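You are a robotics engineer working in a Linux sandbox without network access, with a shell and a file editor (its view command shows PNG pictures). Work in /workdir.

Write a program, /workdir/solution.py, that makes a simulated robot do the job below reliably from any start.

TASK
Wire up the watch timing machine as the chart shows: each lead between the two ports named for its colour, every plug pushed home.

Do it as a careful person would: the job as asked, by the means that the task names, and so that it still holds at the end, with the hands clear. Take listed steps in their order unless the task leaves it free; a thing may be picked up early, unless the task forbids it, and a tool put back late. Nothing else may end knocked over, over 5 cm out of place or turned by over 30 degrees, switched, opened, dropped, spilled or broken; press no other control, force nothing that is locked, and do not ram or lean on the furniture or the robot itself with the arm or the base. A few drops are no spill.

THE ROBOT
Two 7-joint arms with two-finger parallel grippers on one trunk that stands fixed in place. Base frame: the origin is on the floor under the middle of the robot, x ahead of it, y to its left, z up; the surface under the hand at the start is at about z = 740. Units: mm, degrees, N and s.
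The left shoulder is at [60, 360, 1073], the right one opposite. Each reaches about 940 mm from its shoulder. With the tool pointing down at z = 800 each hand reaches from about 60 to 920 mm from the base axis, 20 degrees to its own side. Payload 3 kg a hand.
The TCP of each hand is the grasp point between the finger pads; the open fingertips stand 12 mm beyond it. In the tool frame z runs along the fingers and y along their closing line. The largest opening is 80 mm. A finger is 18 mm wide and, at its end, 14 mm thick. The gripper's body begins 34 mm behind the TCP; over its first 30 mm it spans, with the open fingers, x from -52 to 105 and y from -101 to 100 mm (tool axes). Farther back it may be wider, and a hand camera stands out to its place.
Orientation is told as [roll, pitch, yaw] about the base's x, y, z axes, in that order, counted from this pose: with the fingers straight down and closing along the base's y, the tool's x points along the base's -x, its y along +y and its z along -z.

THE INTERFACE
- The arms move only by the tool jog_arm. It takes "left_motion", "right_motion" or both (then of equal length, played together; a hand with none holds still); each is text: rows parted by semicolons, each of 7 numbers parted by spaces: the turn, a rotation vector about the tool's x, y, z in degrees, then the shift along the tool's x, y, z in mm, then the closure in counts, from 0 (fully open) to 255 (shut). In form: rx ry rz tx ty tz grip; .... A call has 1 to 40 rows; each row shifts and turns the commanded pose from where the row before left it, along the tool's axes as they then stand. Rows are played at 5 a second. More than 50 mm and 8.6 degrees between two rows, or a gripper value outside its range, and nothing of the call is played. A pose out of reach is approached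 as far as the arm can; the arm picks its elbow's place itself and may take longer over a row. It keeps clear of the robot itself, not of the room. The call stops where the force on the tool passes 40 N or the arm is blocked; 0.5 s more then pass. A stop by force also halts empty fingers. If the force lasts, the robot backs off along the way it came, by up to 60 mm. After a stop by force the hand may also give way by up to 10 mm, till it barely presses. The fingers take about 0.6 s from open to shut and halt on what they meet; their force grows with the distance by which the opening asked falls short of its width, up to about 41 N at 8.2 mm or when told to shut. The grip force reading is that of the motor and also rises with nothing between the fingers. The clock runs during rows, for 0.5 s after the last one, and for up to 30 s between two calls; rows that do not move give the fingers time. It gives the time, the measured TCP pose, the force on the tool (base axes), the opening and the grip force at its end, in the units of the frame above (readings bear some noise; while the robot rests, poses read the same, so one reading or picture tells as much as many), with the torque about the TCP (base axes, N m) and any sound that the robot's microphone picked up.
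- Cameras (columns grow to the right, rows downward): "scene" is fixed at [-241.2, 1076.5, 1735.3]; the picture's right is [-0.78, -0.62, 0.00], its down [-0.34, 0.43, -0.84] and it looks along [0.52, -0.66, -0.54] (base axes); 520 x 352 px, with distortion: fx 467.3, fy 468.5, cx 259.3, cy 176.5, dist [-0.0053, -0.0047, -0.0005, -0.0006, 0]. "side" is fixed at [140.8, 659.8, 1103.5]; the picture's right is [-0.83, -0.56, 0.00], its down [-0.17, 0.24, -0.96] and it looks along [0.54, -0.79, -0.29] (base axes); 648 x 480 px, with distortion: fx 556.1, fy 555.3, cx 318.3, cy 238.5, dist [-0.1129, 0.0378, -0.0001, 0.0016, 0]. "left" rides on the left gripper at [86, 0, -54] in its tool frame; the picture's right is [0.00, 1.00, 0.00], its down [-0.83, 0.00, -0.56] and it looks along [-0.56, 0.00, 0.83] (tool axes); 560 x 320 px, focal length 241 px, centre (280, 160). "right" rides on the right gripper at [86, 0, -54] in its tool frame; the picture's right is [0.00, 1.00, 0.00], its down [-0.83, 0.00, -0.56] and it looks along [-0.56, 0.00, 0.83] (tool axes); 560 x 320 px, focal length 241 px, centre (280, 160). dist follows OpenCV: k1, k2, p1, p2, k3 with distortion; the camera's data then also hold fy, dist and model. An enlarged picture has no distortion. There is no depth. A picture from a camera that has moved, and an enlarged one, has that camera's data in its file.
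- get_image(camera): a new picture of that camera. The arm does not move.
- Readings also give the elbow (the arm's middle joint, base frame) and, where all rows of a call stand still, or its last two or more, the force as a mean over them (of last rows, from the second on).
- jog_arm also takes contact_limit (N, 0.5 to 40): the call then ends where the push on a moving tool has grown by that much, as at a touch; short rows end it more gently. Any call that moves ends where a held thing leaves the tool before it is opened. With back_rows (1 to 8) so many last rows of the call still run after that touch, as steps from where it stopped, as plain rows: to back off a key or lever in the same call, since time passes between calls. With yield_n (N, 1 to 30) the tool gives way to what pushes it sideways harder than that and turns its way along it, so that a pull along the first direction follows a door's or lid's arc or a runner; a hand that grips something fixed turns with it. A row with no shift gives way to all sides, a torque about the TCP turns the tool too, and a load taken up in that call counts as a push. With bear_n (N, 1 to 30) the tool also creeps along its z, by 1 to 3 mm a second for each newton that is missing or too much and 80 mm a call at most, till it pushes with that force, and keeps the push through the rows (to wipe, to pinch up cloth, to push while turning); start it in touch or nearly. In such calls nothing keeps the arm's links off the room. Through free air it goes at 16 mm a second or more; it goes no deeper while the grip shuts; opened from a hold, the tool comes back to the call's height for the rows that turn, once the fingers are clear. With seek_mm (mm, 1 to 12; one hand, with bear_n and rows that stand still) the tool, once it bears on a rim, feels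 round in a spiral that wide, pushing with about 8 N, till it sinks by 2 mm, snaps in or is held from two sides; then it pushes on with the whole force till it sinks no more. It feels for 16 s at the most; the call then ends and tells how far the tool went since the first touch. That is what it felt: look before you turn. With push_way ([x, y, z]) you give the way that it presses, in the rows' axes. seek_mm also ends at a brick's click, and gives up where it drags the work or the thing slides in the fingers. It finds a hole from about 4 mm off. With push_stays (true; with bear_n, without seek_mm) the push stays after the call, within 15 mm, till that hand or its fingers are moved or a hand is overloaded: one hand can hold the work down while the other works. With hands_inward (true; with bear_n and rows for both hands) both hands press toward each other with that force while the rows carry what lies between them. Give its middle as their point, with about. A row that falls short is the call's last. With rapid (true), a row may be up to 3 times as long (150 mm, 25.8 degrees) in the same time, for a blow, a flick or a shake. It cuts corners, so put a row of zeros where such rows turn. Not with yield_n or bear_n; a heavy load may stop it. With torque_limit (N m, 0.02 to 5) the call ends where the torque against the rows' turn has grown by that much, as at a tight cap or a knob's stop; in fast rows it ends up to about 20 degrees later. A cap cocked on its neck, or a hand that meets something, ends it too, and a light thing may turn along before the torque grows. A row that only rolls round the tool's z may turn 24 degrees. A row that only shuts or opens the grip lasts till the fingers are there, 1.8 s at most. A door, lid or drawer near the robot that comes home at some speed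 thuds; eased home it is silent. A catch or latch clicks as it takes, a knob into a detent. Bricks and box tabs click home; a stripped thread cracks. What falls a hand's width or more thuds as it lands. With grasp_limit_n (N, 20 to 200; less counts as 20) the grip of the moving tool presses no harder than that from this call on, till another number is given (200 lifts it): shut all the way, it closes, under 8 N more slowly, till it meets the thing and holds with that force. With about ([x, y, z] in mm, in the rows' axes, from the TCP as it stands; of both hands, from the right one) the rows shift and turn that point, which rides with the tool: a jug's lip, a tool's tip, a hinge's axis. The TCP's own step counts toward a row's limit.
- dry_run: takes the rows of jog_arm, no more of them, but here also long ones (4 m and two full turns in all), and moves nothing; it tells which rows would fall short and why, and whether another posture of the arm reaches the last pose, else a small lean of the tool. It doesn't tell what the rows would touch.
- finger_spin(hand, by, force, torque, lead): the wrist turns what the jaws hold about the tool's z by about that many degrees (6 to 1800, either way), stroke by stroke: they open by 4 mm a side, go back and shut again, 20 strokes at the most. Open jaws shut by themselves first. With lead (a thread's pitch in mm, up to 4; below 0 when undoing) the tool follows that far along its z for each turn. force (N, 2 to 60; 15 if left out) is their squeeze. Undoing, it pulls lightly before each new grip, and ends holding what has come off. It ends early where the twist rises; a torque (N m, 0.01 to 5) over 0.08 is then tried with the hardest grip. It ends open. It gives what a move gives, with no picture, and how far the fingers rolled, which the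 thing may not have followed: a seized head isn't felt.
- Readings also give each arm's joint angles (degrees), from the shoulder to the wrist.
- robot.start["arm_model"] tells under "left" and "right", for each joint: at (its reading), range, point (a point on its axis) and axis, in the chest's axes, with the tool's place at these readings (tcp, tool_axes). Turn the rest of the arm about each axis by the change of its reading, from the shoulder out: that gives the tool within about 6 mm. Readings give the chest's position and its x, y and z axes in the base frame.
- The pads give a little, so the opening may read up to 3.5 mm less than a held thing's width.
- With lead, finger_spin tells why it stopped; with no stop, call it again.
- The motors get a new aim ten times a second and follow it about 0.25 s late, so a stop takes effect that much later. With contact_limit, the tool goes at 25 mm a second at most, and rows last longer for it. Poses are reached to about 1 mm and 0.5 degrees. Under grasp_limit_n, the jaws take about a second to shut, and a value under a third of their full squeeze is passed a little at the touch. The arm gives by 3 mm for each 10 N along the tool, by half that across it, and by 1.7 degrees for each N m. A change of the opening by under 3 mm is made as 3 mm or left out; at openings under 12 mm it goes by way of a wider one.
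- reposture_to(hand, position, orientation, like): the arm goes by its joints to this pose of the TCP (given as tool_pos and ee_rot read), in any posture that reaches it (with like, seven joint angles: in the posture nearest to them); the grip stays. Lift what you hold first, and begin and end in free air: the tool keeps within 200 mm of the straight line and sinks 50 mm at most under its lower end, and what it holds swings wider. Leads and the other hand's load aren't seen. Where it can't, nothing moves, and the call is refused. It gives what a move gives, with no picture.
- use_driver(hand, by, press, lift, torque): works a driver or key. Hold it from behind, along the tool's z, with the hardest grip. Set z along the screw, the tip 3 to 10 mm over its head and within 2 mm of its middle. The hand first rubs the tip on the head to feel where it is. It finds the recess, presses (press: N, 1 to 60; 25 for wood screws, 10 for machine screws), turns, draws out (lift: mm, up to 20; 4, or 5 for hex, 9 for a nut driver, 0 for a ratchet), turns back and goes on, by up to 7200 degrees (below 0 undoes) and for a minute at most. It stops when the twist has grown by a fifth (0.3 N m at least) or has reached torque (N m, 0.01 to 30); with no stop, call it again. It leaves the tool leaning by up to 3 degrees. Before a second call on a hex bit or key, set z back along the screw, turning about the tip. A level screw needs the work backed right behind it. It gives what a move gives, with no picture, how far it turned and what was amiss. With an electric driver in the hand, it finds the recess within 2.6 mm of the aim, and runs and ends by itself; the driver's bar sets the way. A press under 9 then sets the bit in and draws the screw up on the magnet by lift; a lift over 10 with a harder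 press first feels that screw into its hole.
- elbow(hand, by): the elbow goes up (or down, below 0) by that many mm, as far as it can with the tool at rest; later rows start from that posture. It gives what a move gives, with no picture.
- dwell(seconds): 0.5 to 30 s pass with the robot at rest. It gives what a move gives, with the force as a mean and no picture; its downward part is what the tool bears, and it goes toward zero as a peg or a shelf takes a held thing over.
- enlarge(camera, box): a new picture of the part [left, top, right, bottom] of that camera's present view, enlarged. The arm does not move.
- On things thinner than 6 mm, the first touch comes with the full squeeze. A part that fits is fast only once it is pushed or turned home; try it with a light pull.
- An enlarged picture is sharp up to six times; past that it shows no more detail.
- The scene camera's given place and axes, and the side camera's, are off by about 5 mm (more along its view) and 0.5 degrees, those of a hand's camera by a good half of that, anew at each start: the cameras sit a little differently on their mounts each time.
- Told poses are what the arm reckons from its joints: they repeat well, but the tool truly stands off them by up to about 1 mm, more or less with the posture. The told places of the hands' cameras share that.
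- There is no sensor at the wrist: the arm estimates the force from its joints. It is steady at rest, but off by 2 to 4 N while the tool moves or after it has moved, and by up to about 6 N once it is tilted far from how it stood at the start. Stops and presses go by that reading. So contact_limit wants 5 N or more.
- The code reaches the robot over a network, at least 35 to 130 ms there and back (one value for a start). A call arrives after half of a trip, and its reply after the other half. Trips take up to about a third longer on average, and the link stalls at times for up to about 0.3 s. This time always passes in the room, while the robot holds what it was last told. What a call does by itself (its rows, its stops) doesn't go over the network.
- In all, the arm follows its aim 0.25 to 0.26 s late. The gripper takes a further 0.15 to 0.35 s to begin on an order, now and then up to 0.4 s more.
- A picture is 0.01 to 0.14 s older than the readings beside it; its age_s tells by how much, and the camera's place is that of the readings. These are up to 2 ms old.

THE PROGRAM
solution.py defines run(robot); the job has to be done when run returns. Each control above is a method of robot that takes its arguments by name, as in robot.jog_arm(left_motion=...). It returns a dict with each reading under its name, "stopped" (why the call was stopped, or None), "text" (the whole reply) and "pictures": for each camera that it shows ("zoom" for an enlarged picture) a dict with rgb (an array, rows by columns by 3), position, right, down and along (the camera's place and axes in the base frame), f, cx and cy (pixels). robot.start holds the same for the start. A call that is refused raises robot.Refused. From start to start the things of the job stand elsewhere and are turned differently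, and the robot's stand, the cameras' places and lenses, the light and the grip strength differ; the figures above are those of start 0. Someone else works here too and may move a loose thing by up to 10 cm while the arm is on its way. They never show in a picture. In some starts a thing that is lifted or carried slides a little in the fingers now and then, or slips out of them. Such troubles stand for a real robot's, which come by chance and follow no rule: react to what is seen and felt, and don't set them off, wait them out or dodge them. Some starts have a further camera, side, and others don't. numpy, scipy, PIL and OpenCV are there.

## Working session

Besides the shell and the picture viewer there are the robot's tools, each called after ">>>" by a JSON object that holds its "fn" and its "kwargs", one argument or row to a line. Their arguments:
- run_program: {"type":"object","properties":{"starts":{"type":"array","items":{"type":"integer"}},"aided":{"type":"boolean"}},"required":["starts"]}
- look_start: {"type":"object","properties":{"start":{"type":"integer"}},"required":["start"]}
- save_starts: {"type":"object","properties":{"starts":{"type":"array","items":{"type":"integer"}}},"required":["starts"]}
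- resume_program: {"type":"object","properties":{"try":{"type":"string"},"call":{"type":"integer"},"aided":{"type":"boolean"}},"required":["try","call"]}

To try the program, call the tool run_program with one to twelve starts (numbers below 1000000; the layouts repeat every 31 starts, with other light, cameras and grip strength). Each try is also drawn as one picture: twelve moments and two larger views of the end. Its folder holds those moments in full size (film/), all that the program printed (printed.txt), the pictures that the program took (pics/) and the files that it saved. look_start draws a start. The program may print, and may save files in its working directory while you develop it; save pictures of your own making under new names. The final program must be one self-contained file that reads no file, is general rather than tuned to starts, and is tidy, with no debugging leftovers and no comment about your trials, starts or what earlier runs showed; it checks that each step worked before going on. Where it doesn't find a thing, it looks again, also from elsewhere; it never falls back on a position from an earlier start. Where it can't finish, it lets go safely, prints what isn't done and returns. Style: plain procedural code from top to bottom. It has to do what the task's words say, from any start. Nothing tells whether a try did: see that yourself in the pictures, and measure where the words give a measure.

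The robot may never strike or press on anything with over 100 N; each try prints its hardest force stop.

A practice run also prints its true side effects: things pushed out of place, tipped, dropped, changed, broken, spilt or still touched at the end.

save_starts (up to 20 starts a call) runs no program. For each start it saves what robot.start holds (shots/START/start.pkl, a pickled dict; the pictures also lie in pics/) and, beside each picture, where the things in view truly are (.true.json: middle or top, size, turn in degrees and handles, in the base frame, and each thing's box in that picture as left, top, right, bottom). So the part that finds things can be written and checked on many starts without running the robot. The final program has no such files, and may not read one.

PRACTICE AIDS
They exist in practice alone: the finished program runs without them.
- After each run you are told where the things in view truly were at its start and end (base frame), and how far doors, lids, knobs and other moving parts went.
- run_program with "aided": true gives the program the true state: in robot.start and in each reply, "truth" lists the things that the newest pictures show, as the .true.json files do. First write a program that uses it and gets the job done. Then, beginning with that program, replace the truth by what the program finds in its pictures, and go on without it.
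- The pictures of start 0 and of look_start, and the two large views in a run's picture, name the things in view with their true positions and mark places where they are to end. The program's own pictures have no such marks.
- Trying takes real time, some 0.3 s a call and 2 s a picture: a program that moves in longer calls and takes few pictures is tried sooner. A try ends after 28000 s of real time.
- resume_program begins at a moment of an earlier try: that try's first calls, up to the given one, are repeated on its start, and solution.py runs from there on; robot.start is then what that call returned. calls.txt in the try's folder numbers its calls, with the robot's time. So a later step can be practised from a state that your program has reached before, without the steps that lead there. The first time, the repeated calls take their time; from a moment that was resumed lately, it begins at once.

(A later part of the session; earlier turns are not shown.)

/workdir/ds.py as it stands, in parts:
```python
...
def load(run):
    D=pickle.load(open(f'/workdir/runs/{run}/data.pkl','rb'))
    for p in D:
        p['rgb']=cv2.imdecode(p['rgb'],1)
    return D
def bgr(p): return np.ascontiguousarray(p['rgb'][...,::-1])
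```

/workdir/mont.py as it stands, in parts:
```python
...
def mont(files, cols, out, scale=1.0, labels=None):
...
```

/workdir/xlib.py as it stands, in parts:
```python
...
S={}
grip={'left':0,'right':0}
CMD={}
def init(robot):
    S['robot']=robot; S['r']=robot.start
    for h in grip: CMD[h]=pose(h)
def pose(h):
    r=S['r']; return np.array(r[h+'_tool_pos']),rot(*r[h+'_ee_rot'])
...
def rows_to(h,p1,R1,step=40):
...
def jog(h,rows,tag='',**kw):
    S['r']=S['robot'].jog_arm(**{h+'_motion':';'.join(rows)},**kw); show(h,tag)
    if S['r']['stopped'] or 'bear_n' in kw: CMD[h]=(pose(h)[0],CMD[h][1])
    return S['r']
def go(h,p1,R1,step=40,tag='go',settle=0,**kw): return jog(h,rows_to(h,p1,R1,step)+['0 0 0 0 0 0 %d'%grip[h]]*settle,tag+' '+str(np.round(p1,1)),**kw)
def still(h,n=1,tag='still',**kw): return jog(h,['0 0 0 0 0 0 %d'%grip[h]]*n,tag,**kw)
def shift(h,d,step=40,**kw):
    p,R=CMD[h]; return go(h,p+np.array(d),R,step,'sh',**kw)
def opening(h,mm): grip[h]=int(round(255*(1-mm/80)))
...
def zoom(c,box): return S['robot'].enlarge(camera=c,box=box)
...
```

```bash
cd /workdir && cat wrap.py && cat ds.py mont.py && ls && ls runs
```

```text
# ======== development wrapper
import pickle as _pk, time as _tm, traceback as _tb
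np.set_printoptions(precision=1,suppress=True,linewidth=170)
_D=[]; _L=open('log.txt','w')
def _log(*a): print('[%d %.0fs]'%(_N[0],state['reply']['t']),*a,file=_L,flush=True)
_N=[0]
def _wrap(name,after):
    f=globals().get(name)
    if f is None: return
    def g(*a,**k):
        r=f(*a,**k); after(r,*a,**k); return r
    globals()[name]=g
def _keep(p,hand,box=None):
    import sys
    q={k:v for k,v in p.items() if k!='rgb'}; q['rgb']=cv2.imencode('.png',p['rgb'])[1]
    fr=sys._getframe(2); names=[]
    while fr and len(names)<4:
        if fr.f_code.co_name not in('g','zoom_on','<listcomp>'): names.append(fr.f_code.co_name)
        fr=fr.f_back
    q.update(hand=hand,tag=names[0],tags=names,n=_N[0],row=state['row'].copy(),table=state['table'],done=set(state['done']),truth=_T[0],gap=gap(hand),job=dict(_J)); p['id']=len(_D); _D.append(q)
_T=[None]; _J={}
def _truth(colour,near):
    L=[t for t in (_T[0] or []) if t['name']==colour+' plug']
    if not L: return None
    t=min(L,key=lambda t:np.linalg.norm(np.array(t['centre'])-near))
    a=t['yaw']+90; return np.array(t['centre'])-(0 if colour=='grey' else 10)*ahead(a),wrap(a),t['tilt']
def _ch(r,plugs):
    if not r: _log('choose none'); return
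    _J.clear(); _J.update(colour=r[0]['colour'],port=r[1]); _log('=== choose',r[0]['colour'],r[1],r[0]['place'],'%.0f'%r[0]['yaw'],'of',len(plugs),'/',12-len(state['done']),'pic',r[0]['pic']['id'])
def _lc(r,hand,plug):
    if r is None: _log('close: NONE'); return
    t=_truth(r['colour'],r['place']); _log('close',hand,r['place'],'%.1f q%.2f'%(r['yaw'],r['quality']),'clutter',clutter(r),'pic',r['pic']['id'],'err',t and (r['place']-t[0],round(r['yaw']-t[1]),t[2]))
def _pick(r,hand,plug,*a,**k): _J['held']=r; _log('pick',r,'touch',state.pop('touch',None),'gap',gap(hand))
_wrap('snap',_keep)
_wrap('calibrate',lambda r,h:_log('mount',h,r,state['mount'][h]))
_wrap('find_row',lambda r,p:_log('row0',r))
_wrap('measure_row',lambda r:_log('row',r,state['row'],round(state['table'],1)))
_wrap('choose',_ch); _wrap('look_closely',_lc); _wrap('pick',_pick)
_wrap('plug_in',lambda r,h,c,p,*a:_log('plug_in',r,'hole',state.pop('hole',None),state.pop('push',None),'gap',gap(h),'F',force(h),'pic',len(_D)-1))
try: exec(_EXTRA)
except NameError: pass
_run=run
class _Proxy:
    def __init__(s,r): s._r=r
    def __getattr__(s,k):
        v=getattr(s._r,k)
        if k in('start','Refused'): return v
        def f(**kw):
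            r=v(**kw); _N[0]+=1
            if k in('get_image','enlarge'): _T[0]=r.get('truth')
            if r.get('stopped') and 'contact_limit' not in kw: _log('STOP',k,r['stopped'][:150])
            if r.get('heard') and r['heard']!='snap': _log('HEARD',r['heard'])
            return r
        return f
def run(robot):
    t=_tm.time()
    try: _run(_Proxy(robot))
    except Exception: _log(_tb.format_exc()); raise
    finally:
        _log('END done',len(state['done']),'real %.0f'%(_tm.time()-t))
        _pk.dump(_D,open('data.pkl','wb'))
import pickle, cv2, numpy as np, glob
def load(run):
    D=pickle.load(open(f'/workdir/runs/{run}/data.pkl','rb'))
    for p in D:
        p['rgb']=cv2.imdecode(p['rgb'],1)
    return D
def bgr(p): return np.ascontiguousarray(p['rgb'][...,::-1])
import sys, cv2, numpy as np
def mont(files, cols, out, scale=1.0, labels=None):
    ims=[cv2.imread(f) if isinstance(f,str) else f for f in files]
    ims=[i if i is not None else np.zeros((10,10,3),np.uint8) for i in ims]
    ims=[cv2.resize(i,None,fx=scale,fy=scale,interpolation=cv2.INTER_CUBIC if scale>1 else cv2.INTER_AREA) for i in ims]
    h=max(i.shape[0] for i in ims); w=max(i.shape[1] for i in ims)
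    rows=(len(ims)+cols-1)//cols
    M=np.zeros((rows*h,cols*w,3),np.uint8)
    for k,i in enumerate(ims):
        i=i.copy()
        if labels: cv2.putText(i,str(labels[k]),(4,16),0,0.55,(0,255,255),2)
        M[k//cols*h:k//cols*h+i.shape[0],k%cols*w:k%cols*w+i.shape[1]]=i
    cv2.imwrite(out,M)
if __name__=='__main__':
    mont(sys.argv[4:],int(sys.argv[2]),sys.argv[1],float(sys.argv[3]),[f.split('/')[-1][:-4] for f in sys.argv[4:]])
ba.py
col.py
core.py
ds.py
exp.py
fing.py
geo.py
mont.py
pics
runs
shots
solution.py
start0
tmp
v1.py
wrap.py
xlib.py
003_start0
004_start0
005_start0
006_start0
007_start0
007_start1
007_start2
007_start3
007_start4
007_start5
008_start0
008_start3
```

```bash
cd /workdir && cat runs/008_start3/log.txt | cut -c1-260; ls runs/008_start3; cat xlib.py | head -80
```

```text
[2 2s] mount left True [1.5 0.6 3.5]
[4 4s] mount right True [ 4.1  0.1 -0.9]
[11 13s] row0 (array([773. , -46.2,   0.4]), 0.9984490871429443)
[43 48s] row True [769.4 -45.3  -0.2] 740.3
[48 53s] === choose yellow CH 2 [669.9 -23.8 747.3] -14 of 13 / 12 pic 13
[51 60s] close right [668.7 -23.7 747.3] -15.0 q0.92 clutter 0.0 pic 14 err (array([ 0.4, -0.3,  0.3]), 0, 90)
[57 70s] pick (array([-2.2,  0. ,  7.9]), array([-1. , -0. ,  0.2])) touch -0.5473147130975349 gap 12.5
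[66 83s] plug_in False hole (array([0. , 0.2, 0.5]), 1.1486989259719849) [(np.float64(16.5), ''), (np.float64(10.1), ''), (np.float64(9.9), ''), (np.float64(8.5), '')] gap 12.5 F [-0.7 -1.3 -0.5] pic 15
[77 96s] === choose red MIC 1 [638.3 197.6 747.3] 5 of 12 / 12 pic 16
[80 102s] close left [638.6 197.7 747.3] 5.6 q0.99 clutter 0.0 pic 18 err (array([ 0.5, -0.6,  0.3]), 2, 90)
[87 112s] pick (array([-2.5,  0. ,  8.1]), array([-1. ,  0. ,  0.2])) touch -0.3473147130976031 gap 12.5
[96 126s] plug_in True hole (array([ 0. ,  0.1, -0.3]), 1.051455020904541) [(np.float64(11.0), ''), (np.float64(9.7), ''), (np.float64(-1.9), 'snap')] gap 12.5 F [-0.4 -0.1 -0.1] pic 19
[106 138s] === choose red CH 1 [646.8 113.  747.3] -19 of 12 / 11 pic 20
[110 145s] close left [647.6 113.3 747.3] -15.6 q0.99 clutter 0.0 pic 22 err (array([ 1. , -0.9,  0.3]), 3, 90)
[118 156s] pick (array([-1.9,  0. ,  8.2]), array([-1. ,  0. ,  0.2])) touch -0.14731471309755761 gap 12.5
[126 169s] plug_in False hole (array([-0. , -0.2, -0.2]), 1.0457773208618164) [(np.float64(10.1), ''), (np.float64(9.6), ''), (np.float64(9.7), ''), (np.float64(8.7), '')] gap 12.5 F [-1.4  1.7  0.6] pic 23
[139 184s] === choose grey PRINT [665.  282.8 745.3] -28 of 11 / 11 pic 24
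[143 191s] close left [665.4 282.  745.3] -25.6 q1.00 clutter 0.0 pic 26 err (array([ 0.4, -1. ,  0.3]), -1, 90)
[149 200s] pick (array([-3. ,  0. , 10.2]), array([-1. , -0. ,  0.2])) touch -0.3473147130976031 gap 16.0
[156 212s] plug_in True hole (array([-0. , -0.2, -0.3]), 0.9030648469924927) [(np.float64(5.9), ''), (np.float64(-0.6), 'snap')] gap 16.0 F [-3.8  0.1  2.1] pic 27
[167 224s] === choose grey PRINTER [713.7 377.5 745.3] 41 of 11 / 10 pic 28
[171 232s] close left [709.6 372.  745.3] 38.8 q1.00 clutter 0.0 pic 30 err (array([-0.4, -0. ,  0.3]), 2, 90)
[178 243s] pick (array([-2.3,  0. , 10.6]), array([-1. , -0. ,  0.2])) touch -0.6473147130975576 gap 16.3
[189 257s] plug_in True hole (array([-0. , -0.2, -0.5]), 0.8399276733398438) [(np.float64(11.2), ''), (np.float64(6.5), ''), (np.float64(2.2), 'snap')] gap 16.0 F [-2.6 -2.   0.4] pic 31
[198 267s] === choose blue MIC 4 [ 666.7 -282.7  747.3] -21 of 9 / 9 pic 33
[202 274s] close right [ 665.5 -282.   747.3] -14.4 q0.99 clutter 0.0 pic 34 err (array([1. , 0.1, 0.3]), 3, 90)
[208 283s] pick (array([-2.3,  0. ,  8. ]), array([-1. ,  0. ,  0.2])) touch -0.5473147130975349 gap 12.5
[218 298s] plug_in True hole (array([0. , 0.4, 1. ]), 0.9924525618553162) [(np.float64(8.1), ''), (np.float64(5.5), ''), (np.float64(-3.0), 'snap')] gap 12.5 F [-3.  -1.  -1.1] pic 35
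[227 309s] === choose blue CH 4 [ 693.4 -205.3  747.3] 1 of 9 / 8 pic 37
[230 315s] close right [ 691.9 -205.4  747.3] 5.0 q0.96 clutter 0.0 pic 38 err (array([1.9, 0.1, 0.3]), 2, 90)
[238 326s] pick (array([-2.7,  0. ,  8.3]), array([-1. , -0. ,  0.2])) touch -0.7473147130975804 gap 12.5
[246 339s] plug_in True hole (array([0. , 0.3, 0.8]), 0.930081307888031) [(np.float64(9.5), ''), (np.float64(-1.9), 'snap')] gap 12.5 F [-2.6 -1.7 -0.1] pic 39
[255 350s] === choose green CH 3 [695.2 -80.7 747.3] -14 of 8 / 7 pic 41
[259 357s] close right [694.4 -81.2 747.3] -10.6 q0.98 clutter 0.0 pic 42 err (array([ 1.2, -0.5,  0.3]), 2, 90)
[266 368s] pick (array([-2.8, -0. ,  8.4]), array([-1. ,  0. ,  0.2])) touch -0.6473147130975576 gap 12.5
[275 382s] plug_in True hole (array([0. , 0.3, 0.7]), 1.0074055194854736) [(np.float64(10.1), ''), (np.float64(8.1), ''), (np.float64(-1.6), 'snap')] gap 12.5 F [-2.   0.4 -1.2] pic 43
[285 393s] === choose yellow CH 2 [699.2 -21.9 747.3] 2 of 7 / 6 pic 45
[288 399s] close right [698.  -22.1 747.3] 4.4 q0.96 clutter 0.0 pic 46 err (array([1. , 0.1, 0.3]), 3, 90)
[295 410s] pick (array([-2.1,  0. ,  8.3]), array([-1. , -0. ,  0.2])) touch -0.6473147130975576 gap 12.5
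[305 425s] plug_in True hole (array([0. , 0.1, 0.7]), 1.1321055889129639) [(np.float64(15.6), ''), (np.float64(9.9), ''), (np.float64(8.7), ''), (np.float64(-2.6), 'snap')] gap 12.5 F [-0.8 -0.1 -2.3] pic 47
[315 438s] === choose black 12 V [ 707.9 -367.   745.8] 0 of 6 / 5 pic 49
[320 446s] close right [ 707.4 -366.4  745.8] 0.6 q0.91 clutter 0.0 pic 50 err None
[325 454s] pick None touch None gap 19.8
[333 464s] === choose black 12 V [ 707.7 -366.9  745.8] -1 of 5 / 5 pic 52
[336 470s] close right [ 707.2 -366.2  745.8] 0.6 q0.90 clutter 0.0 pic 53 err None
[342 479s] pick (array([-2.2, -0. ,  9.9]), array([-1. ,  0. ,  0.2])) touch -0.6473147130975576 gap 10.6
[351 493s] plug_in True hole (array([0. , 0.3, 0.6]), 1.1497464179992676) [(np.float64(5.6), ''), (np.float64(3.7), ''), (np.float64(-0.8), 'snap')] gap 10.6 F [-2.8  1.1  0.5] pic 54
[359 502s] === choose black POWER UNIT [ 708.1 -468.8  745.8] -50 of 5 / 4 pic 56
[363 510s] close right [ 708.7 -468.6  745.8] -47.5 q0.80 clutter 0.0 pic 57 err None
[369 519s] pick (array([-1.9, -0. , 10.2]), array([-1. ,  0. ,  0.2])) touch -0.7473147130975804 gap 10.6
[378 531s] plug_in True hole (array([0. , 0.3, 0.9]), 0.8969433307647705) [(np.float64(3.9), ''), (np.float64(-0.8), 'snap')] gap 10.6 F [-2.4 -1.1 -0.7] pic 58
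[388 544s] === choose yellow MIC 2 [692.3  57.6 747.3] -5 of 3 / 3 pic 59
[391 550s] close left [691.6  58.  747.3] 0.0 q0.97 clutter 106.25 pic 61 err (array([ 1.6, -0.3,  0.3]), 2, 90)
[396 556s] pick None touch 10.25268528690242 gap 23.2
[404 565s] === choose green MIC 3 [ 676.7 -160.7  747.3] -11 of 3 / 3 pic 63
[409 572s] close right [ 675.6 -160.3  747.3] -15.6 q0.94 clutter 101.75 pic 64 err (array([1.4, 0.4, 0.3]), -3, 90)
[414 580s] pick None touch 2.552685286902374 gap 23.2
[425 593s] === choose red CH 1 [697.6  17.9 747.3] -34 of 3 / 3 pic 66
[428 599s] close left [698.1  16.6 747.3] -32.5 q1.00 clutter 0.0 pic 67 err (array([ 1.2, -1.2,  0.3]), 4, 88)
[435 610s] pick (array([-2.2,  0. ,  8.2]), array([-1. ,  0. ,  0.2])) touch -0.3473147130976031 gap 12.5
[445 626s] plug_in True hole (array([-0. , -0.1, -0.2]), 1.0369685888290405) [(np.float64(26.8), ''), (np.float64(26.4), ''), (np.float64(8.1), ''), (np.float64(-2.0), 'snap')] gap 12.5 F [-4.3  1.4  2.7] pic 68
[453 636s] === choose yellow MIC 2 [693.9  58.9 747.3] -3 of 2 / 2 pic 69
[456 641s] close left [693.9  58.9 747.3] 1.2 q0.96 clutter 125.25 pic 71 err (array([ 1.9, -0.3,  0.3]), 2, 90)
[459 646s] pick None touch 2.8526852869024424 gap 22.8
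[469 658s] === choose green MIC 3 [ 680.3 -160.8  747.3] -17 of 2 / 2 pic 73
[473 663s] close right [ 679.8 -160.4  747.3] -17.5 q0.99 clutter 72.5 pic 74 err (array([ 1.4, -0.1,  0.3]), -2, 90)
[476 668s] pick None touch 2.452685286902465 gap 22.4
[486 680s] === choose yellow MIC 2 [696.1  59.5 747.3] -1 of 2 / 2 pic 75
[489 685s] close left [695.6  59.4 747.3] 2.5 q0.96 clutter 79.75 pic 77 err (array([ 0.6, -0.2,  0.3]), 0, 90)
[492 690s] pick None touch 5.452685286902465 gap 23.2
[501 700s] === choose green MIC 3 [ 680.9 -161.3  747.3] -18 of 2 / 2 pic 79
[506 707s] close right [ 679.6 -160.6  747.3] -17.5 q0.98 clutter 65.75 pic 80 err (array([ 1.2, -0.4,  0.3]), -2, 90)
[512 716s] pick (array([-2.2,  0. ,  7.4]), array([-1. ,  0. ,  0.2])) touch 0.7526852869024196 gap 12.5
[521 730s] plug_in False hole (array([0. , 0.2, 1.2]), 0.991753101348877) [(np.float64(14.3), ''), (np.float64(9.2), ''), (np.float64(8.7), ''), (np.float64(7.8), '')] gap 12.5 F [-0.7 -0.5  0.5] pic 81
[531 742s] === choose green MIC 3 [ 700.1 -237.7  747.3] -14 of 2 / 2 pic 83
[534 746s] close right [ 699.3 -237.3  747.3] -13.8 q0.91 clutter 82.0 pic 84 err (array([ 1. , -0.5,  0.3]), -1, 90)
[537 752s] pick None touch 2.552685286902374 gap 23.2
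[541 757s] END done 10 real 785
calls.txt
data.pkl
film
film.png
log.txt
pics
printed.txt
solution.py
import numpy as np, cv2, pickle, time
from scipy.spatial.transform import Rotation as Rot
np.set_printoptions(precision=2,suppress=True,linewidth=160)
R0=np.diag([-1.,1,-1])
def rot(roll=0,pitch=0,yaw=0): return Rot.from_euler('xyz',[roll,pitch,yaw],degrees=True).as_matrix()@R0
S={}
grip={'left':0,'right':0}
CMD={}
def init(robot):
    S['robot']=robot; S['r']=robot.start
    for h in grip: CMD[h]=pose(h)
def pose(h):
    r=S['r']; return np.array(r[h+'_tool_pos']),rot(*r[h+'_ee_rot'])
def show(h,tag=''):
    r=S['r']
    ex={k:v for k,v in r.items() if not k.startswith(('left','right','chest','stopped')) and k not in('text','t','pictures','truth')}
    if S.get('quiet'): return
    print(tag,r[h+'_tool_pos'],r[h+'_ee_rot'],'F',r[h+'_contact_force'],'gap',r[h+'_finger_gap'],(r['stopped'] or '')[:S.get('sl',60)],ex or '')
def rows_to(h,p1,R1,step=40):
    p0,Ra=CMD[h]
    p1=np.array(p1,float)
    rv=Rot.from_matrix(Ra.T@R1).as_rotvec()
    n=int(max(1,np.ceil(np.linalg.norm(p1-p0)/step),np.ceil(np.degrees(np.linalg.norm(rv))/7)))
    rows=[];R=Ra
    for i in range(n):
        t=R.T@(p1-p0)/n
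        rows.append(' '.join('%.3f'%v for v in [*np.degrees(rv/n),*t])+' %d'%grip[h])
        R=R@Rot.from_rotvec(rv/n).as_matrix()
    CMD[h]=(p1,R1)
    return rows
def jog(h,rows,tag='',**kw):
    S['r']=S['robot'].jog_arm(**{h+'_motion':';'.join(rows)},**kw); show(h,tag)
    if S['r']['stopped'] or 'bear_n' in kw: CMD[h]=(pose(h)[0],CMD[h][1])
    return S['r']
def go(h,p1,R1,step=40,tag='go',settle=0,**kw): return jog(h,rows_to(h,p1,R1,step)+['0 0 0 0 0 0 %d'%grip[h]]*settle,tag+' '+str(np.round(p1,1)),**kw)
def still(h,n=1,tag='still',**kw): return jog(h,['0 0 0 0 0 0 %d'%grip[h]]*n,tag,**kw)
def shift(h,d,step=40,**kw):
    p,R=CMD[h]; return go(h,p+np.array(d),R,step,'sh',**kw)
def opening(h,mm): grip[h]=int(round(255*(1-mm/80)))
def dwell(h,s): S['r']=S['robot'].dwell(seconds=s); show(h,'dwell')
def zoom(c,box): return S['robot'].enlarge(camera=c,box=box)
def plugs(name,cam='side'):
    return [t for t in S['robot'].get_image(camera=cam)['truth'] if t['name']==name]
```

View /workdir/start0/pics/000_side.png

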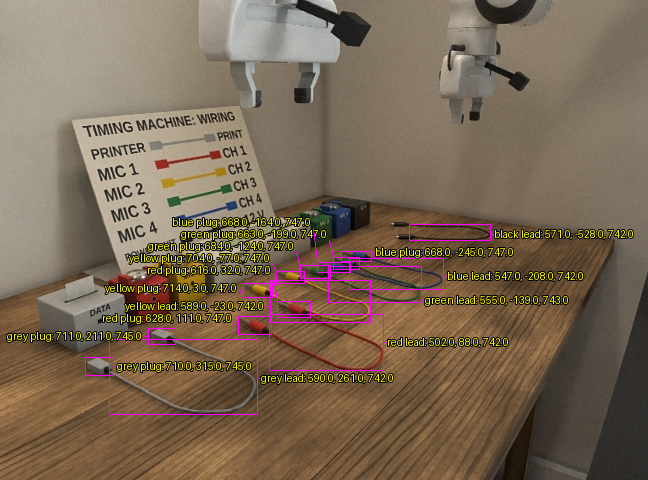

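```bash
cd /workdir && python3 -c "
from ds import *; from mont import mont
D=load('008_start3')
ids=[12,13,61,64,69,83]
mont([bgr(D[i]) for i in ids],2,'tmp/m.png',1.0,ids)
print(D[61]['rgb'].shape, D[12]['rgb'].shape)
"; cat runs/008_start3/calls.txt | sed -n 58,70p | cut -c1-300; ls runs/008_start3/film
```

```text
(320, 560, 3) (320, 560, 3)
58 70.8 s jog_arm
59 72.0 s jog_arm
60 72.1 s enlarge
61 73.4 s jog_arm
62 74.6 s jog_arm
63 77.3 s jog_arm
64 79.4 s jog_arm
65 81.0 s jog_arm
66 82.7 s jog_arm
67 83.7 s jog_arm
68 84.7 s jog_arm
69 85.9 s jog_arm
70 87.1 s jog_arm
00_0s.png
01_36s.png
02_58s.png
03_95s.png
04_133s.png
05_189s.png
06_234s.png
07_330s.png
08_456s.png
09_597s.png
10_663s.png
11_757s.png
```

View /workdir/tmp/m.png

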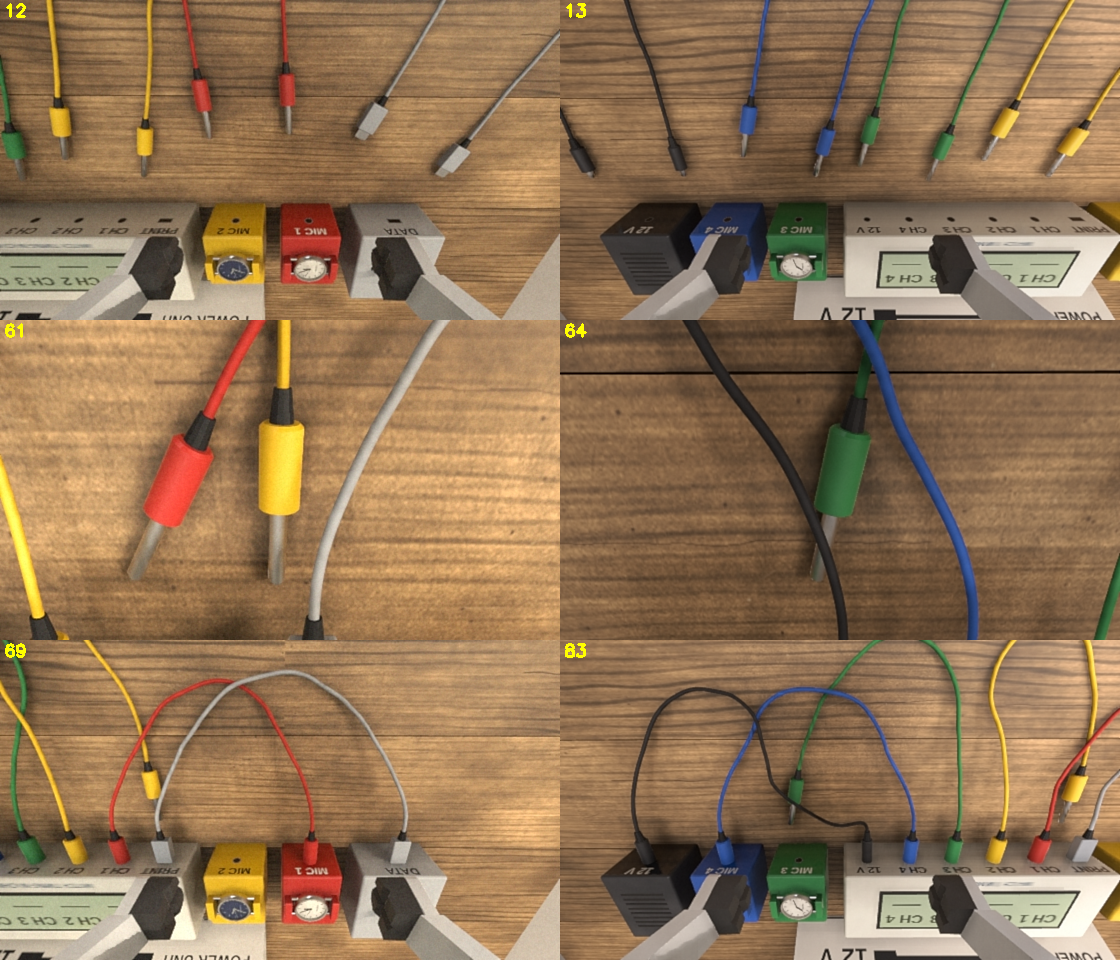

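```bash
cd /workdir && cat > exp.py <<'EOF'

def run(robot):
    init(robot); h='right'; grip[h]=255; S['sl']=110
    p0,R=pose(h); print(p0)
    def tr():
        L=[t for t in robot.get_image(camera=h)['truth'] if t['name']=='yellow plug']
        t=min(L,key=lambda t:np.linalg.norm(np.array(t['centre'])-p0)); print('   true',t['centre'],t['yaw'],t['tilt'])
    tr()
    shift(h,[20,0,0],step=2,contact_limit=12); tr()
    shift(h,[30,0,0],step=2,contact_limit=38); tr()
    shift(h,[20,0,0],step=2); tr()
    shift(h,[10,0,0],step=2,contact_limit=20); tr()
EOF
cat xlib.py exp.py > solution.py
```

```text
(no output)
```

>>> {"fn": "resume_program", "kwargs": {
  "try": "008_start3",
  "call": 62,
  "aided": true
}}

```text
start 3: the program ran to its end; ended at 84 s after 9 calls; force stops 1, the hardest at 46 N; side effects: tm yellow lead b is still touched; picture: runs/009_start3/film.png
truly, at the start (base frame, mm): grey lead middle [577.0, 380.0, 742.0]; grey plug middle [708.0, 377.0, 745.0], turned -115.0 degrees; grey plug middle [665.0, 283.0, 745.0], turned -115.0 degrees; red lead middle [529.0, 150.0, 742.0]; red plug middle [648.0, 199.0, 747.0], turned -86.0 degrees; red plug middle [653.0, 119.0, 747.0], turned -86.0 degrees; yellow lead middle [571.0, 43.0, 742.0]; yellow plug middle [698.0, 51.0, 747.0], turned -105.0 degrees; yellow plug middle [678.0, -26.0, 747.0], turned -105.0 degrees; green lead middle [576.0, -95.0, 742.0]; green plug middle [703.0, -83.0, 747.0], turned -103.0 degrees; green plug middle [685.0, -161.0, 747.0], turned -103.0 degrees; blue lead middle [570.0, -210.0, 742.0]; blue plug middle [697.0, -208.0, 747.0], turned -107.0 degrees; blue plug middle [674.0, -285.0, 747.0], turned -107.0 degrees; black lead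 middle [587.0, -420.0, 742.0]
truly, at the end (base frame, mm): grey lead middle [577.0, 380.0, 742.0]; grey plug middle [708.0, 377.0, 745.0], turned -115.0 degrees; grey plug middle [665.0, 283.0, 745.0], turned -115.0 degrees; red lead middle [529.0, 150.0, 742.0]; red plug middle [648.0, 199.0, 747.0], turned -86.0 degrees; red plug middle [653.0, 119.0, 747.0], turned -86.0 degrees; yellow lead middle [617.0, 6.0, 749.0]; yellow plug middle [699.0, 53.0, 747.0], turned -105.0 degrees; yellow plug middle [766.0, -22.0, 774.0], turned -90.0 degrees; green lead middle [576.0, -95.0, 742.0]; green plug middle [703.0, -83.0, 747.0], turned -103.0 degrees; green plug middle [685.0, -161.0, 747.0], turned -103.0 degrees; blue lead middle [570.0, -210.0, 742.0]; blue plug middle [697.0, -208.0, 747.0], turned -107.0 degrees; blue plug middle [674.0, -285.0, 747.0], turned -107.0 degrees; black lead middle [587.0, -420.0, 742.0]
[718.9 -22.  781.9]
   true [732.0, -22.0, 774.0] -90.0 90
sh [738.9 -22.  781.9] [737.7, -21.7, 781.6] [-0.1, -11.8, -0.1] F [-9.2, -3.1, 0.5] gap 12.5  
   true [751.0, -22.0, 774.0] -90.0 90
sh [768.9 -22.  781.9] [759.2, -22.0, 781.8] [-0.4, -10.8, 0.1] F [-36.8, -8.2, 7.7] gap 12.5  {'heard': 'snap'}
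   true [766.0, -22.0, 774.0] -90.0 91
sh [788.9 -22.  781.9] [759.2, -22.0, 781.8] [-0.5, -10.7, 0.0] F [-7.0, -2.3, 2.0] gap 12.5 stopped in row 2 (right hand): the force on the tool passed its limit at 46 N (the readings are from after the {'stops so far': '1, the hardest at 46 N'}
   true [766.0, -22.0, 774.0] -90.0 91
sh [769.2 -22.  781.8] [759.2, -22.0, 781.9] [-0.6, -10.3, 0.0] F [-4.2, 0.1, 2.2] gap 12.5 stopped in row 4 (right hand): the force on the tool changed by as much as was asked; the commanded pose now l {'stops so far': '1, the hardest at 46 N'}
   true [766.0, -22.0, 774.0] -90.0 90
```

```bash
cd /workdir && cat > exp.py <<'EOF'

def run(robot):
    init(robot); h='right'; grip[h]=255; S['sl']=50; S['quiet']=1
    p0,R=pose(h); out=[]
    def tr():
        L=[t for t in robot.get_image(camera=h)['truth'] if t['name']=='yellow plug']
        t=min(L,key=lambda t:np.linalg.norm(np.array(t['centre'])-p0)); r=S['r']
        print('cmd %.1f tcp %.1f F %.0f plug %d rel %.1f'%(CMD[h][0][0],r[h+'_tool_pos'][0],r[h+'_contact_force'][0],t['centre'][0],t['centre'][0]-r[h+'_tool_pos'][0]),r.get('heard',''),(r['stopped'] or '')[:30])
    shift(h,[20,0,0],step=2,contact_limit=12); tr()
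    for i in range(14):
        shift(h,[2,0,0],step=2); tr()
EOF
cat xlib.py exp.py > solution.py
```

```text
(no output)
```

>>> {"fn": "resume_program", "kwargs": {
  "try": "008_start3",
  "call": 62,
  "aided": true
}}

```text
start 3: the program ran to its end; ended at 91 s after 30 calls; force stops 0; side effects: tm yellow lead b is still touched; picture: runs/010_start3/film.png
truly, at the start (base frame, mm): grey lead middle [577.0, 380.0, 742.0]; grey plug middle [708.0, 377.0, 745.0], turned -115.0 degrees; grey plug middle [665.0, 283.0, 745.0], turned -115.0 degrees; red lead middle [529.0, 150.0, 742.0]; red plug middle [648.0, 199.0, 747.0], turned -86.0 degrees; red plug middle [653.0, 119.0, 747.0], turned -86.0 degrees; yellow lead middle [571.0, 43.0, 742.0]; yellow plug middle [698.0, 51.0, 747.0], turned -105.0 degrees; yellow plug middle [678.0, -26.0, 747.0], turned -105.0 degrees; green lead middle [576.0, -95.0, 742.0]; green plug middle [703.0, -83.0, 747.0], turned -103.0 degrees; green plug middle [685.0, -161.0, 747.0], turned -103.0 degrees; blue lead middle [570.0, -210.0, 742.0]; blue plug middle [697.0, -208.0, 747.0], turned -107.0 degrees; blue plug middle [674.0, -285.0, 747.0], turned -107.0 degrees; black lead middle [587.0, -420.0, 742.0]
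truly, at the end (base frame, mm): grey lead middle [577.0, 380.0, 742.0]; grey plug middle [708.0, 377.0, 745.0], turned -115.0 degrees; grey plug middle [665.0, 283.0, 745.0], turned -115.0 degrees; red lead middle [529.0, 150.0, 742.0]; red plug middle [648.0, 199.0, 747.0], turned -86.0 degrees; red plug middle [653.0, 119.0, 747.0], turned -86.0 degrees; yellow lead middle [617.0, 6.0, 749.0]; yellow plug middle [699.0, 53.0, 747.0], turned -105.0 degrees; yellow plug middle [766.0, -22.0, 774.0], turned -90.0 degrees; green lead middle [576.0, -95.0, 742.0]; green plug middle [703.0, -83.0, 747.0], turned -103.0 degrees; green plug middle [685.0, -161.0, 747.0], turned -103.0 degrees; blue lead middle [570.0, -210.0, 742.0]; blue plug middle [697.0, -208.0, 747.0], turned -107.0 degrees; blue plug middle [674.0, -285.0, 747.0], turned -107.0 degrees; black lead middle [587.0, -420.0, 742.0]
cmd 738.9 tcp 737.5 F -9 plug 751 rel 13.5  
cmd 740.9 tcp 739.5 F -9 plug 753 rel 13.5  
cmd 742.9 tcp 740.4 F -14 plug 754 rel 13.6  
cmd 744.9 tcp 741.4 F -17 plug 755 rel 13.6  
cmd 746.9 tcp 741.6 F -21 plug 755 rel 13.4  
cmd 748.9 tcp 742.2 F -26 plug 756 rel 13.8  
cmd 750.9 tcp 744.2 F -26 plug 757 rel 12.8  
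cmd 752.9 tcp 745.8 F -27 plug 759 rel 13.2  
cmd 754.9 tcp 748.1 F -26 plug 761 rel 12.9  
cmd 756.9 tcp 750.4 F -27 plug 762 rel 11.6  
cmd 758.9 tcp 752.3 F -27 plug 764 rel 11.7  
cmd 760.9 tcp 754.5 F -27 plug 766 rel 11.5 snap 
cmd 762.9 tcp 754.6 F -32 plug 766 rel 11.4  
cmd 764.9 tcp 755.9 F -34 plug 766 rel 10.1  
cmd 766.9 tcp 758.5 F -34 plug 766 rel 7.5
```

```bash
cd /workdir && cat > exp.py <<'EOF'

def run(robot):
    init(robot); h='right'; grip[h]=255; S['sl']=50; S['quiet']=1
    p0,R=pose(h); out=[]
    def tr():
        L=[t for t in robot.get_image(camera=h)['truth'] if t['name']=='yellow plug']
        t=min(L,key=lambda t:np.linalg.norm(np.array(t['centre'])-p0)); r=S['r']
        print('cmd %.1f tcp %.1f F %.0f plug %d rel %.1f'%(CMD[h][0][0],r[h+'_tool_pos'][0],r[h+'_contact_force'][0],t['centre'][0],t['centre'][0]-r[h+'_tool_pos'][0]),t['tilt'],r[h+'_finger_gap'],r.get('heard',''),(r['stopped'] or '')[:30])
    shift(h,[24,0,0],step=2); tr()
    CMD[h]=(pose(h)[0],CMD[h][1]); opening(h,22); still(h); tr()
    zoom(h,[210,230,350,320])
    shift(h,[-22.5,0,0],step=5); tr()
    opening(h,0); still(h); tr()
    zoom(h,[210,230,350,320])
    for i in range(8):
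        shift(h,[3.5,0,0],step=2); tr()
    zoom(h,[210,230,350,320])
EOF
cat xlib.py exp.py > solution.py
```

```text
(no output)
```

>>> {"fn": "resume_program", "kwargs": {
  "try": "008_start3",
  "call": 62,
  "aided": true
}}

```text
start 3: the program ran to its end; ended at 92 s after 27 calls; force stops 0; side effects: tm yellow lead b is still touched; picture: runs/011_start3/film.png
truly, at the start (base frame, mm): grey lead middle [577.0, 380.0, 742.0]; grey plug middle [708.0, 377.0, 745.0], turned -115.0 degrees; grey plug middle [665.0, 283.0, 745.0], turned -115.0 degrees; red lead middle [529.0, 150.0, 742.0]; red plug middle [648.0, 199.0, 747.0], turned -86.0 degrees; red plug middle [653.0, 119.0, 747.0], turned -86.0 degrees; yellow lead middle [571.0, 43.0, 742.0]; yellow plug middle [698.0, 51.0, 747.0], turned -105.0 degrees; yellow plug middle [678.0, -26.0, 747.0], turned -105.0 degrees; green lead middle [576.0, -95.0, 742.0]; green plug middle [703.0, -83.0, 747.0], turned -103.0 degrees; green plug middle [685.0, -161.0, 747.0], turned -103.0 degrees; blue lead middle [570.0, -210.0, 742.0]; blue plug middle [697.0, -208.0, 747.0], turned -107.0 degrees; blue plug middle [674.0, -285.0, 747.0], turned -107.0 degrees; black lead middle [587.0, -420.0, 742.0]
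truly, at the end (base frame, mm): grey lead middle [577.0, 380.0, 742.0]; grey plug middle [708.0, 377.0, 745.0], turned -115.0 degrees; grey plug middle [665.0, 283.0, 745.0], turned -115.0 degrees; red lead middle [529.0, 150.0, 742.0]; red plug middle [648.0, 199.0, 747.0], turned -86.0 degrees; red plug middle [653.0, 119.0, 747.0], turned -86.0 degrees; yellow lead middle [611.0, 9.0, 749.0]; yellow plug middle [699.0, 53.0, 747.0], turned -105.0 degrees; yellow plug middle [756.0, -22.0, 774.0], turned -90.0 degrees; green lead middle [576.0, -95.0, 742.0]; green plug middle [703.0, -83.0, 747.0], turned -103.0 degrees; green plug middle [685.0, -161.0, 747.0], turned -103.0 degrees; blue lead middle [570.0, -210.0, 742.0]; blue plug middle [697.0, -208.0, 747.0], turned -107.0 degrees; blue plug middle [674.0, -285.0, 747.0], turned -107.0 degrees; black lead middle [587.0, -420.0, 742.0]
cmd 742.9 tcp 740.4 F -12 plug 754 rel 13.6 91 12.5  
cmd 740.4 tcp 740.4 F -4 plug 754 rel 13.6 91 22.8  
cmd 717.9 tcp 721.0 F -1 plug 754 rel 33.0 91 22.8  
cmd 717.9 tcp 721.1 F -1 plug 754 rel 32.9 90 12.2  
cmd 721.4 tcp 721.2 F -10 plug 754 rel 32.8 90 12.2  
cmd 724.9 tcp 721.8 F -20 plug 754 rel 32.2 91 12.2  
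cmd 728.4 tcp 723.4 F -27 plug 754 rel 30.6 91 12.2  
cmd 731.9 tcp 726.8 F -24 plug 755 rel 28.2 91 12.5  
cmd 735.4 tcp 729.8 F -27 plug 755 rel 25.2 91 12.5  
cmd 738.9 tcp 733.3 F -28 plug 755 rel 21.7 91 12.5  
cmd 742.4 tcp 736.2 F -30 plug 755 rel 18.8 91 12.9  
cmd 745.9 tcp 739.9 F -29 plug 756 rel 16.1 91 12.9
```

```bash
cd /workdir && sed -i 's/CMD\[h\]=(pose(h)\[0\],CMD\[h\]\[1\]); opening(h,22)/opening(h,22)/; s/-22.5/-27.5/' exp.py && cat xlib.py exp.py > solution.py
```

```text
(no output)
```

>>> {"fn": "resume_program", "kwargs": {
  "try": "008_start3",
  "call": 62,
  "aided": true
}}

```text
start 3: the program ran to its end; ended at 92 s after 27 calls; force stops 1, the hardest at 44 N; side effects: tm yellow lead b is still touched; picture: runs/012_start3/film.png
truly, at the start (base frame, mm): grey lead middle [577.0, 380.0, 742.0]; grey plug middle [708.0, 377.0, 745.0], turned -115.0 degrees; grey plug middle [665.0, 283.0, 745.0], turned -115.0 degrees; red lead middle [529.0, 150.0, 742.0]; red plug middle [648.0, 199.0, 747.0], turned -86.0 degrees; red plug middle [653.0, 119.0, 747.0], turned -86.0 degrees; yellow lead middle [571.0, 43.0, 742.0]; yellow plug middle [698.0, 51.0, 747.0], turned -105.0 degrees; yellow plug middle [678.0, -26.0, 747.0], turned -105.0 degrees; green lead middle [576.0, -95.0, 742.0]; green plug middle [703.0, -83.0, 747.0], turned -103.0 degrees; green plug middle [685.0, -161.0, 747.0], turned -103.0 degrees; blue lead middle [570.0, -210.0, 742.0]; blue plug middle [697.0, -208.0, 747.0], turned -107.0 degrees; blue plug middle [674.0, -285.0, 747.0], turned -107.0 degrees; black lead middle [587.0, -420.0, 742.0]
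truly, at the end (base frame, mm): grey lead middle [577.0, 380.0, 742.0]; grey plug middle [708.0, 377.0, 745.0], turned -115.0 degrees; grey plug middle [665.0, 283.0, 745.0], turned -115.0 degrees; red lead middle [529.0, 150.0, 742.0]; red plug middle [648.0, 199.0, 747.0], turned -86.0 degrees; red plug middle [653.0, 119.0, 747.0], turned -86.0 degrees; yellow lead middle [610.0, 10.0, 749.0]; yellow plug middle [699.0, 53.0, 747.0], turned -105.0 degrees; yellow plug middle [754.0, -22.0, 774.0], turned -91.0 degrees; green lead middle [576.0, -95.0, 742.0]; green plug middle [703.0, -83.0, 747.0], turned -103.0 degrees; green plug middle [685.0, -161.0, 747.0], turned -103.0 degrees; blue lead middle [570.0, -210.0, 742.0]; blue plug middle [697.0, -208.0, 747.0], turned -107.0 degrees; blue plug middle [674.0, -285.0, 747.0], turned -107.0 degrees; black lead middle [587.0, -420.0, 742.0]
cmd 742.9 tcp 740.4 F -12 plug 754 rel 13.6 91 12.5  
cmd 742.9 tcp 740.4 F -4 plug 754 rel 13.6 91 22.8  
cmd 715.4 tcp 716.0 F -0 plug 754 rel 38.0 91 22.8  
cmd 715.4 tcp 716.1 F -0 plug 754 rel 37.9 90 5.3  
cmd 718.9 tcp 716.1 F -9 plug 754 rel 37.9 91 5.3  
cmd 722.4 tcp 716.3 F -20 plug 754 rel 37.7 91 5.3  
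cmd 725.9 tcp 716.4 F -29 plug 754 rel 37.6 91 5.3  
cmd 729.4 tcp 718.6 F -34 plug 754 rel 35.4 91 5.7  
cmd 719.2 tcp 719.2 F -5 plug 754 rel 34.8 91 6.1  stopped in row 2 (right hand):
cmd 722.7 tcp 719.2 F -14 plug 754 rel 34.8 91 6.1  
cmd 726.2 tcp 719.3 F -26 plug 754 rel 34.7 91 6.1  
cmd 729.7 tcp 719.4 F -35 plug 754 rel 34.6 91 5.7
```

```bash
cd /workdir && cat > exp.py <<'EOF'

def run(robot):
    init(robot); h='right'; grip[h]=255; S['sl']=50; S['quiet']=1
    p0,R=pose(h); out=[]
    def tr(tag=''):
        L=[t for t in robot.get_image(camera=h)['truth'] if t['name']=='yellow plug']
        t=min(L,key=lambda t:np.linalg.norm(np.array(t['centre'])-p0)); r=S['r']
        print(tag,'dev',np.round(pose(h)[0]-CMD[h][0],1),r[h+'_ee_rot'],'F',r[h+'_contact_force'],'T',r[h+'_torque'],'plug %d rel %.1f'%(t['centre'][0],t['centre'][0]-r[h+'_tool_pos'][0]),r.get('heard',''),(r['stopped'] or '')[:30])
    shift(h,[1,0,0],step=2); tr('free')
    for dy,dz in ((0,0),(0.7,0),(-0.7,0),(0,0.7),(0,-0.7)):
        go(h,p0+[0,dy,dz],R,5,settle=1)
        go(h,p0+[19,dy,dz],R,2); tr('%s %s A'%(dy,dz))
        go(h,p0+[31,dy,dz],R,2); tr('      B')
        go(h,p0+[0,dy,dz],R,2)
EOF
cat xlib.py exp.py > solution.py
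```

```text
(no output)
```

>>> {"fn": "resume_program", "kwargs": {
  "try": "008_start3",
  "call": 62,
  "aided": true
}}

```text
start 3: the program ran to its end; ended at 123 s after 32 calls; force stops 0; side effects: tm yellow lead b is still touched; picture: runs/013_start3/film.png
truly, at the start (base frame, mm): grey lead middle [577.0, 380.0, 742.0]; grey plug middle [708.0, 377.0, 745.0], turned -115.0 degrees; grey plug middle [665.0, 283.0, 745.0], turned -115.0 degrees; red lead middle [529.0, 150.0, 742.0]; red plug middle [648.0, 199.0, 747.0], turned -86.0 degrees; red plug middle [653.0, 119.0, 747.0], turned -86.0 degrees; yellow lead middle [571.0, 43.0, 742.0]; yellow plug middle [698.0, 51.0, 747.0], turned -105.0 degrees; yellow plug middle [678.0, -26.0, 747.0], turned -105.0 degrees; green lead middle [576.0, -95.0, 742.0]; green plug middle [703.0, -83.0, 747.0], turned -103.0 degrees; green plug middle [685.0, -161.0, 747.0], turned -103.0 degrees; blue lead middle [570.0, -210.0, 742.0]; blue plug middle [697.0, -208.0, 747.0], turned -107.0 degrees; blue plug middle [674.0, -285.0, 747.0], turned -107.0 degrees; black lead middle [587.0, -420.0, 742.0]
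truly, at the end (base frame, mm): grey lead middle [577.0, 380.0, 742.0]; grey plug middle [708.0, 377.0, 745.0], turned -115.0 degrees; grey plug middle [665.0, 283.0, 745.0], turned -115.0 degrees; red lead middle [529.0, 150.0, 742.0]; red plug middle [648.0, 199.0, 747.0], turned -86.0 degrees; red plug middle [653.0, 119.0, 747.0], turned -86.0 degrees; yellow lead middle [599.0, 1.0, 748.0]; yellow plug middle [701.0, 56.0, 747.0], turned -92.0 degrees; yellow plug middle [733.0, -21.0, 773.0], turned -90.0 degrees; green lead middle [576.0, -95.0, 742.0]; green plug middle [703.0, -83.0, 747.0], turned -103.0 degrees; green plug middle [685.0, -161.0, 747.0], turned -103.0 degrees; blue lead middle [570.0, -210.0, 742.0]; blue plug middle [697.0, -208.0, 747.0], turned -107.0 degrees; blue plug middle [674.0, -285.0, 747.0], turned -107.0 degrees; black lead middle [587.0, -420.0, 742.0]
free dev [-0.3  0.6  0. ] [0.1, -12.0, -0.3] F [-1.0, -0.5, -0.4] T [-0.17, -0.07, -0.11] plug 733 rel 13.4  
0 0 A dev [-1.1  0.2 -0.2] [0.0, -11.9, -0.1] F [-7.4, -3.4, 0.8] T [-0.22, -0.23, -0.2] plug 751 rel 14.2  
      B dev [-7.3  0.1 -0.5] [-0.3, -11.2, 0.1] F [-25.8, -6.0, 3.7] T [-0.2, 0.03, -0.17] plug 756 rel 13.4  
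0.7 0 A dev [-1.4 -0.2 -0.6] [-0.2, -11.6, -0.2] F [-9.2, -3.4, 1.3] T [-0.3, 0.01, -0.22] plug 750 rel 13.5  
      B dev [-6.6 -0.6 -0.3] [-0.4, -11.0, -0.1] F [-26.6, -6.7, 5.5] T [-0.3, 0.13, -0.26] plug 756 rel 12.7  
-0.7 0 A dev [-0.2  0.7 -0.2] [-0.1, -11.9, -0.1] F [-6.4, -0.4, 1.6] T [-0.25, -0.08, -0.1] plug 751 rel 13.3  
      B dev [-6.4  1.  -0.1] [-0.3, -11.1, 0.0] F [-26.3, -4.1, 3.8] T [-0.17, 0.1, -0.12] plug 756 rel 12.5  
0 0.7 A dev [ 0.2  0.1 -0.2] [-0.1, -11.7, -0.2] F [-7.3, -1.7, -0.5] T [-0.27, -0.12, -0.23] plug 751 rel 12.9  
      B dev [-2.8  0.2  0. ] [-0.2, -11.5, -0.1] F [-16.9, -2.7, 2.3] T [-0.38, 0.06, -0.26] plug 759 rel 11.9  
0 -0.7 A dev [-1.   0.4  0.1] [-0.2, -11.6, -0.2] F [-12.5, -4.0, 3.0] T [-0.27, -0.03, -0.1] plug 749 rel 12.1  
      B dev [-5.7  0.3  1.1] [-0.4, -11.0, -0.1] F [-31.0, -7.5, 9.8] T [-0.44, 0.09, -0.13] plug 756 rel 11.8
```

```bash
cd /workdir && cat > exp.py <<'EOF'

def run(robot):
    init(robot); h='right'; grip[h]=255; S['sl']=50; S['quiet']=1
    p0,R=pose(h); out=[]
    def tr(tag=''):
        L=[t for t in robot.get_image(camera=h)['truth'] if t['name']=='yellow plug']
        t=min(L,key=lambda t:np.linalg.norm(np.array(t['centre'])-p0)); r=S['r']
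        print(tag,'pos',np.round(pose(h)[0]-p0,1),r[h+'_ee_rot'],'F',r[h+'_contact_force'],'plug %d rel %.1f'%(t['centre'][0],t['centre'][0]-r[h+'_tool_pos'][0]),r.get('heard',''),(r['stopped'] or '')[:60])
    def back():
        CMD[h]=pose(h); shift(h,[-36,0,0],step=2); 
        for i in range(2):
            CMD[h]=pose(h); go(h,p0,R,5,settle=2)
        tr('back')
    # admittance
    go(h,p0+[14,0,0],R,2); tr('adm')
    for i in range(7):
        F=np.array(S['r'][h+'_contact_force'])
        shift(h,[3,F[1]/10,F[2]/10],step=1.5); tr('   ')
    back()
    go(h,p0+[14,0,0],R,2); tr('yield')
    for i in range(3):
        shift(h,[6,0,0],step=2,yield_n=1); tr('   ')
    back()
    go(h,p0+[14,0,0],R,2); tr('wiggle')
    for i in range(3):
        rows=[]
        for d in ([0,1],[1,0],[0,-1],[-1,0])*2:
            rows+=rows_to(h,np.array([CMD[h][0][0]+0.75,p0[1]+d[0]*.8,p0[2]+d[1]*.8]),R,5)
        rows+=rows_to(h,np.array([CMD[h][0][0],p0[1],p0[2]]),R,5)
        jog(h,rows); tr('   ')
EOF
cat xlib.py exp.py > solution.py
```

```text
(no output)
```

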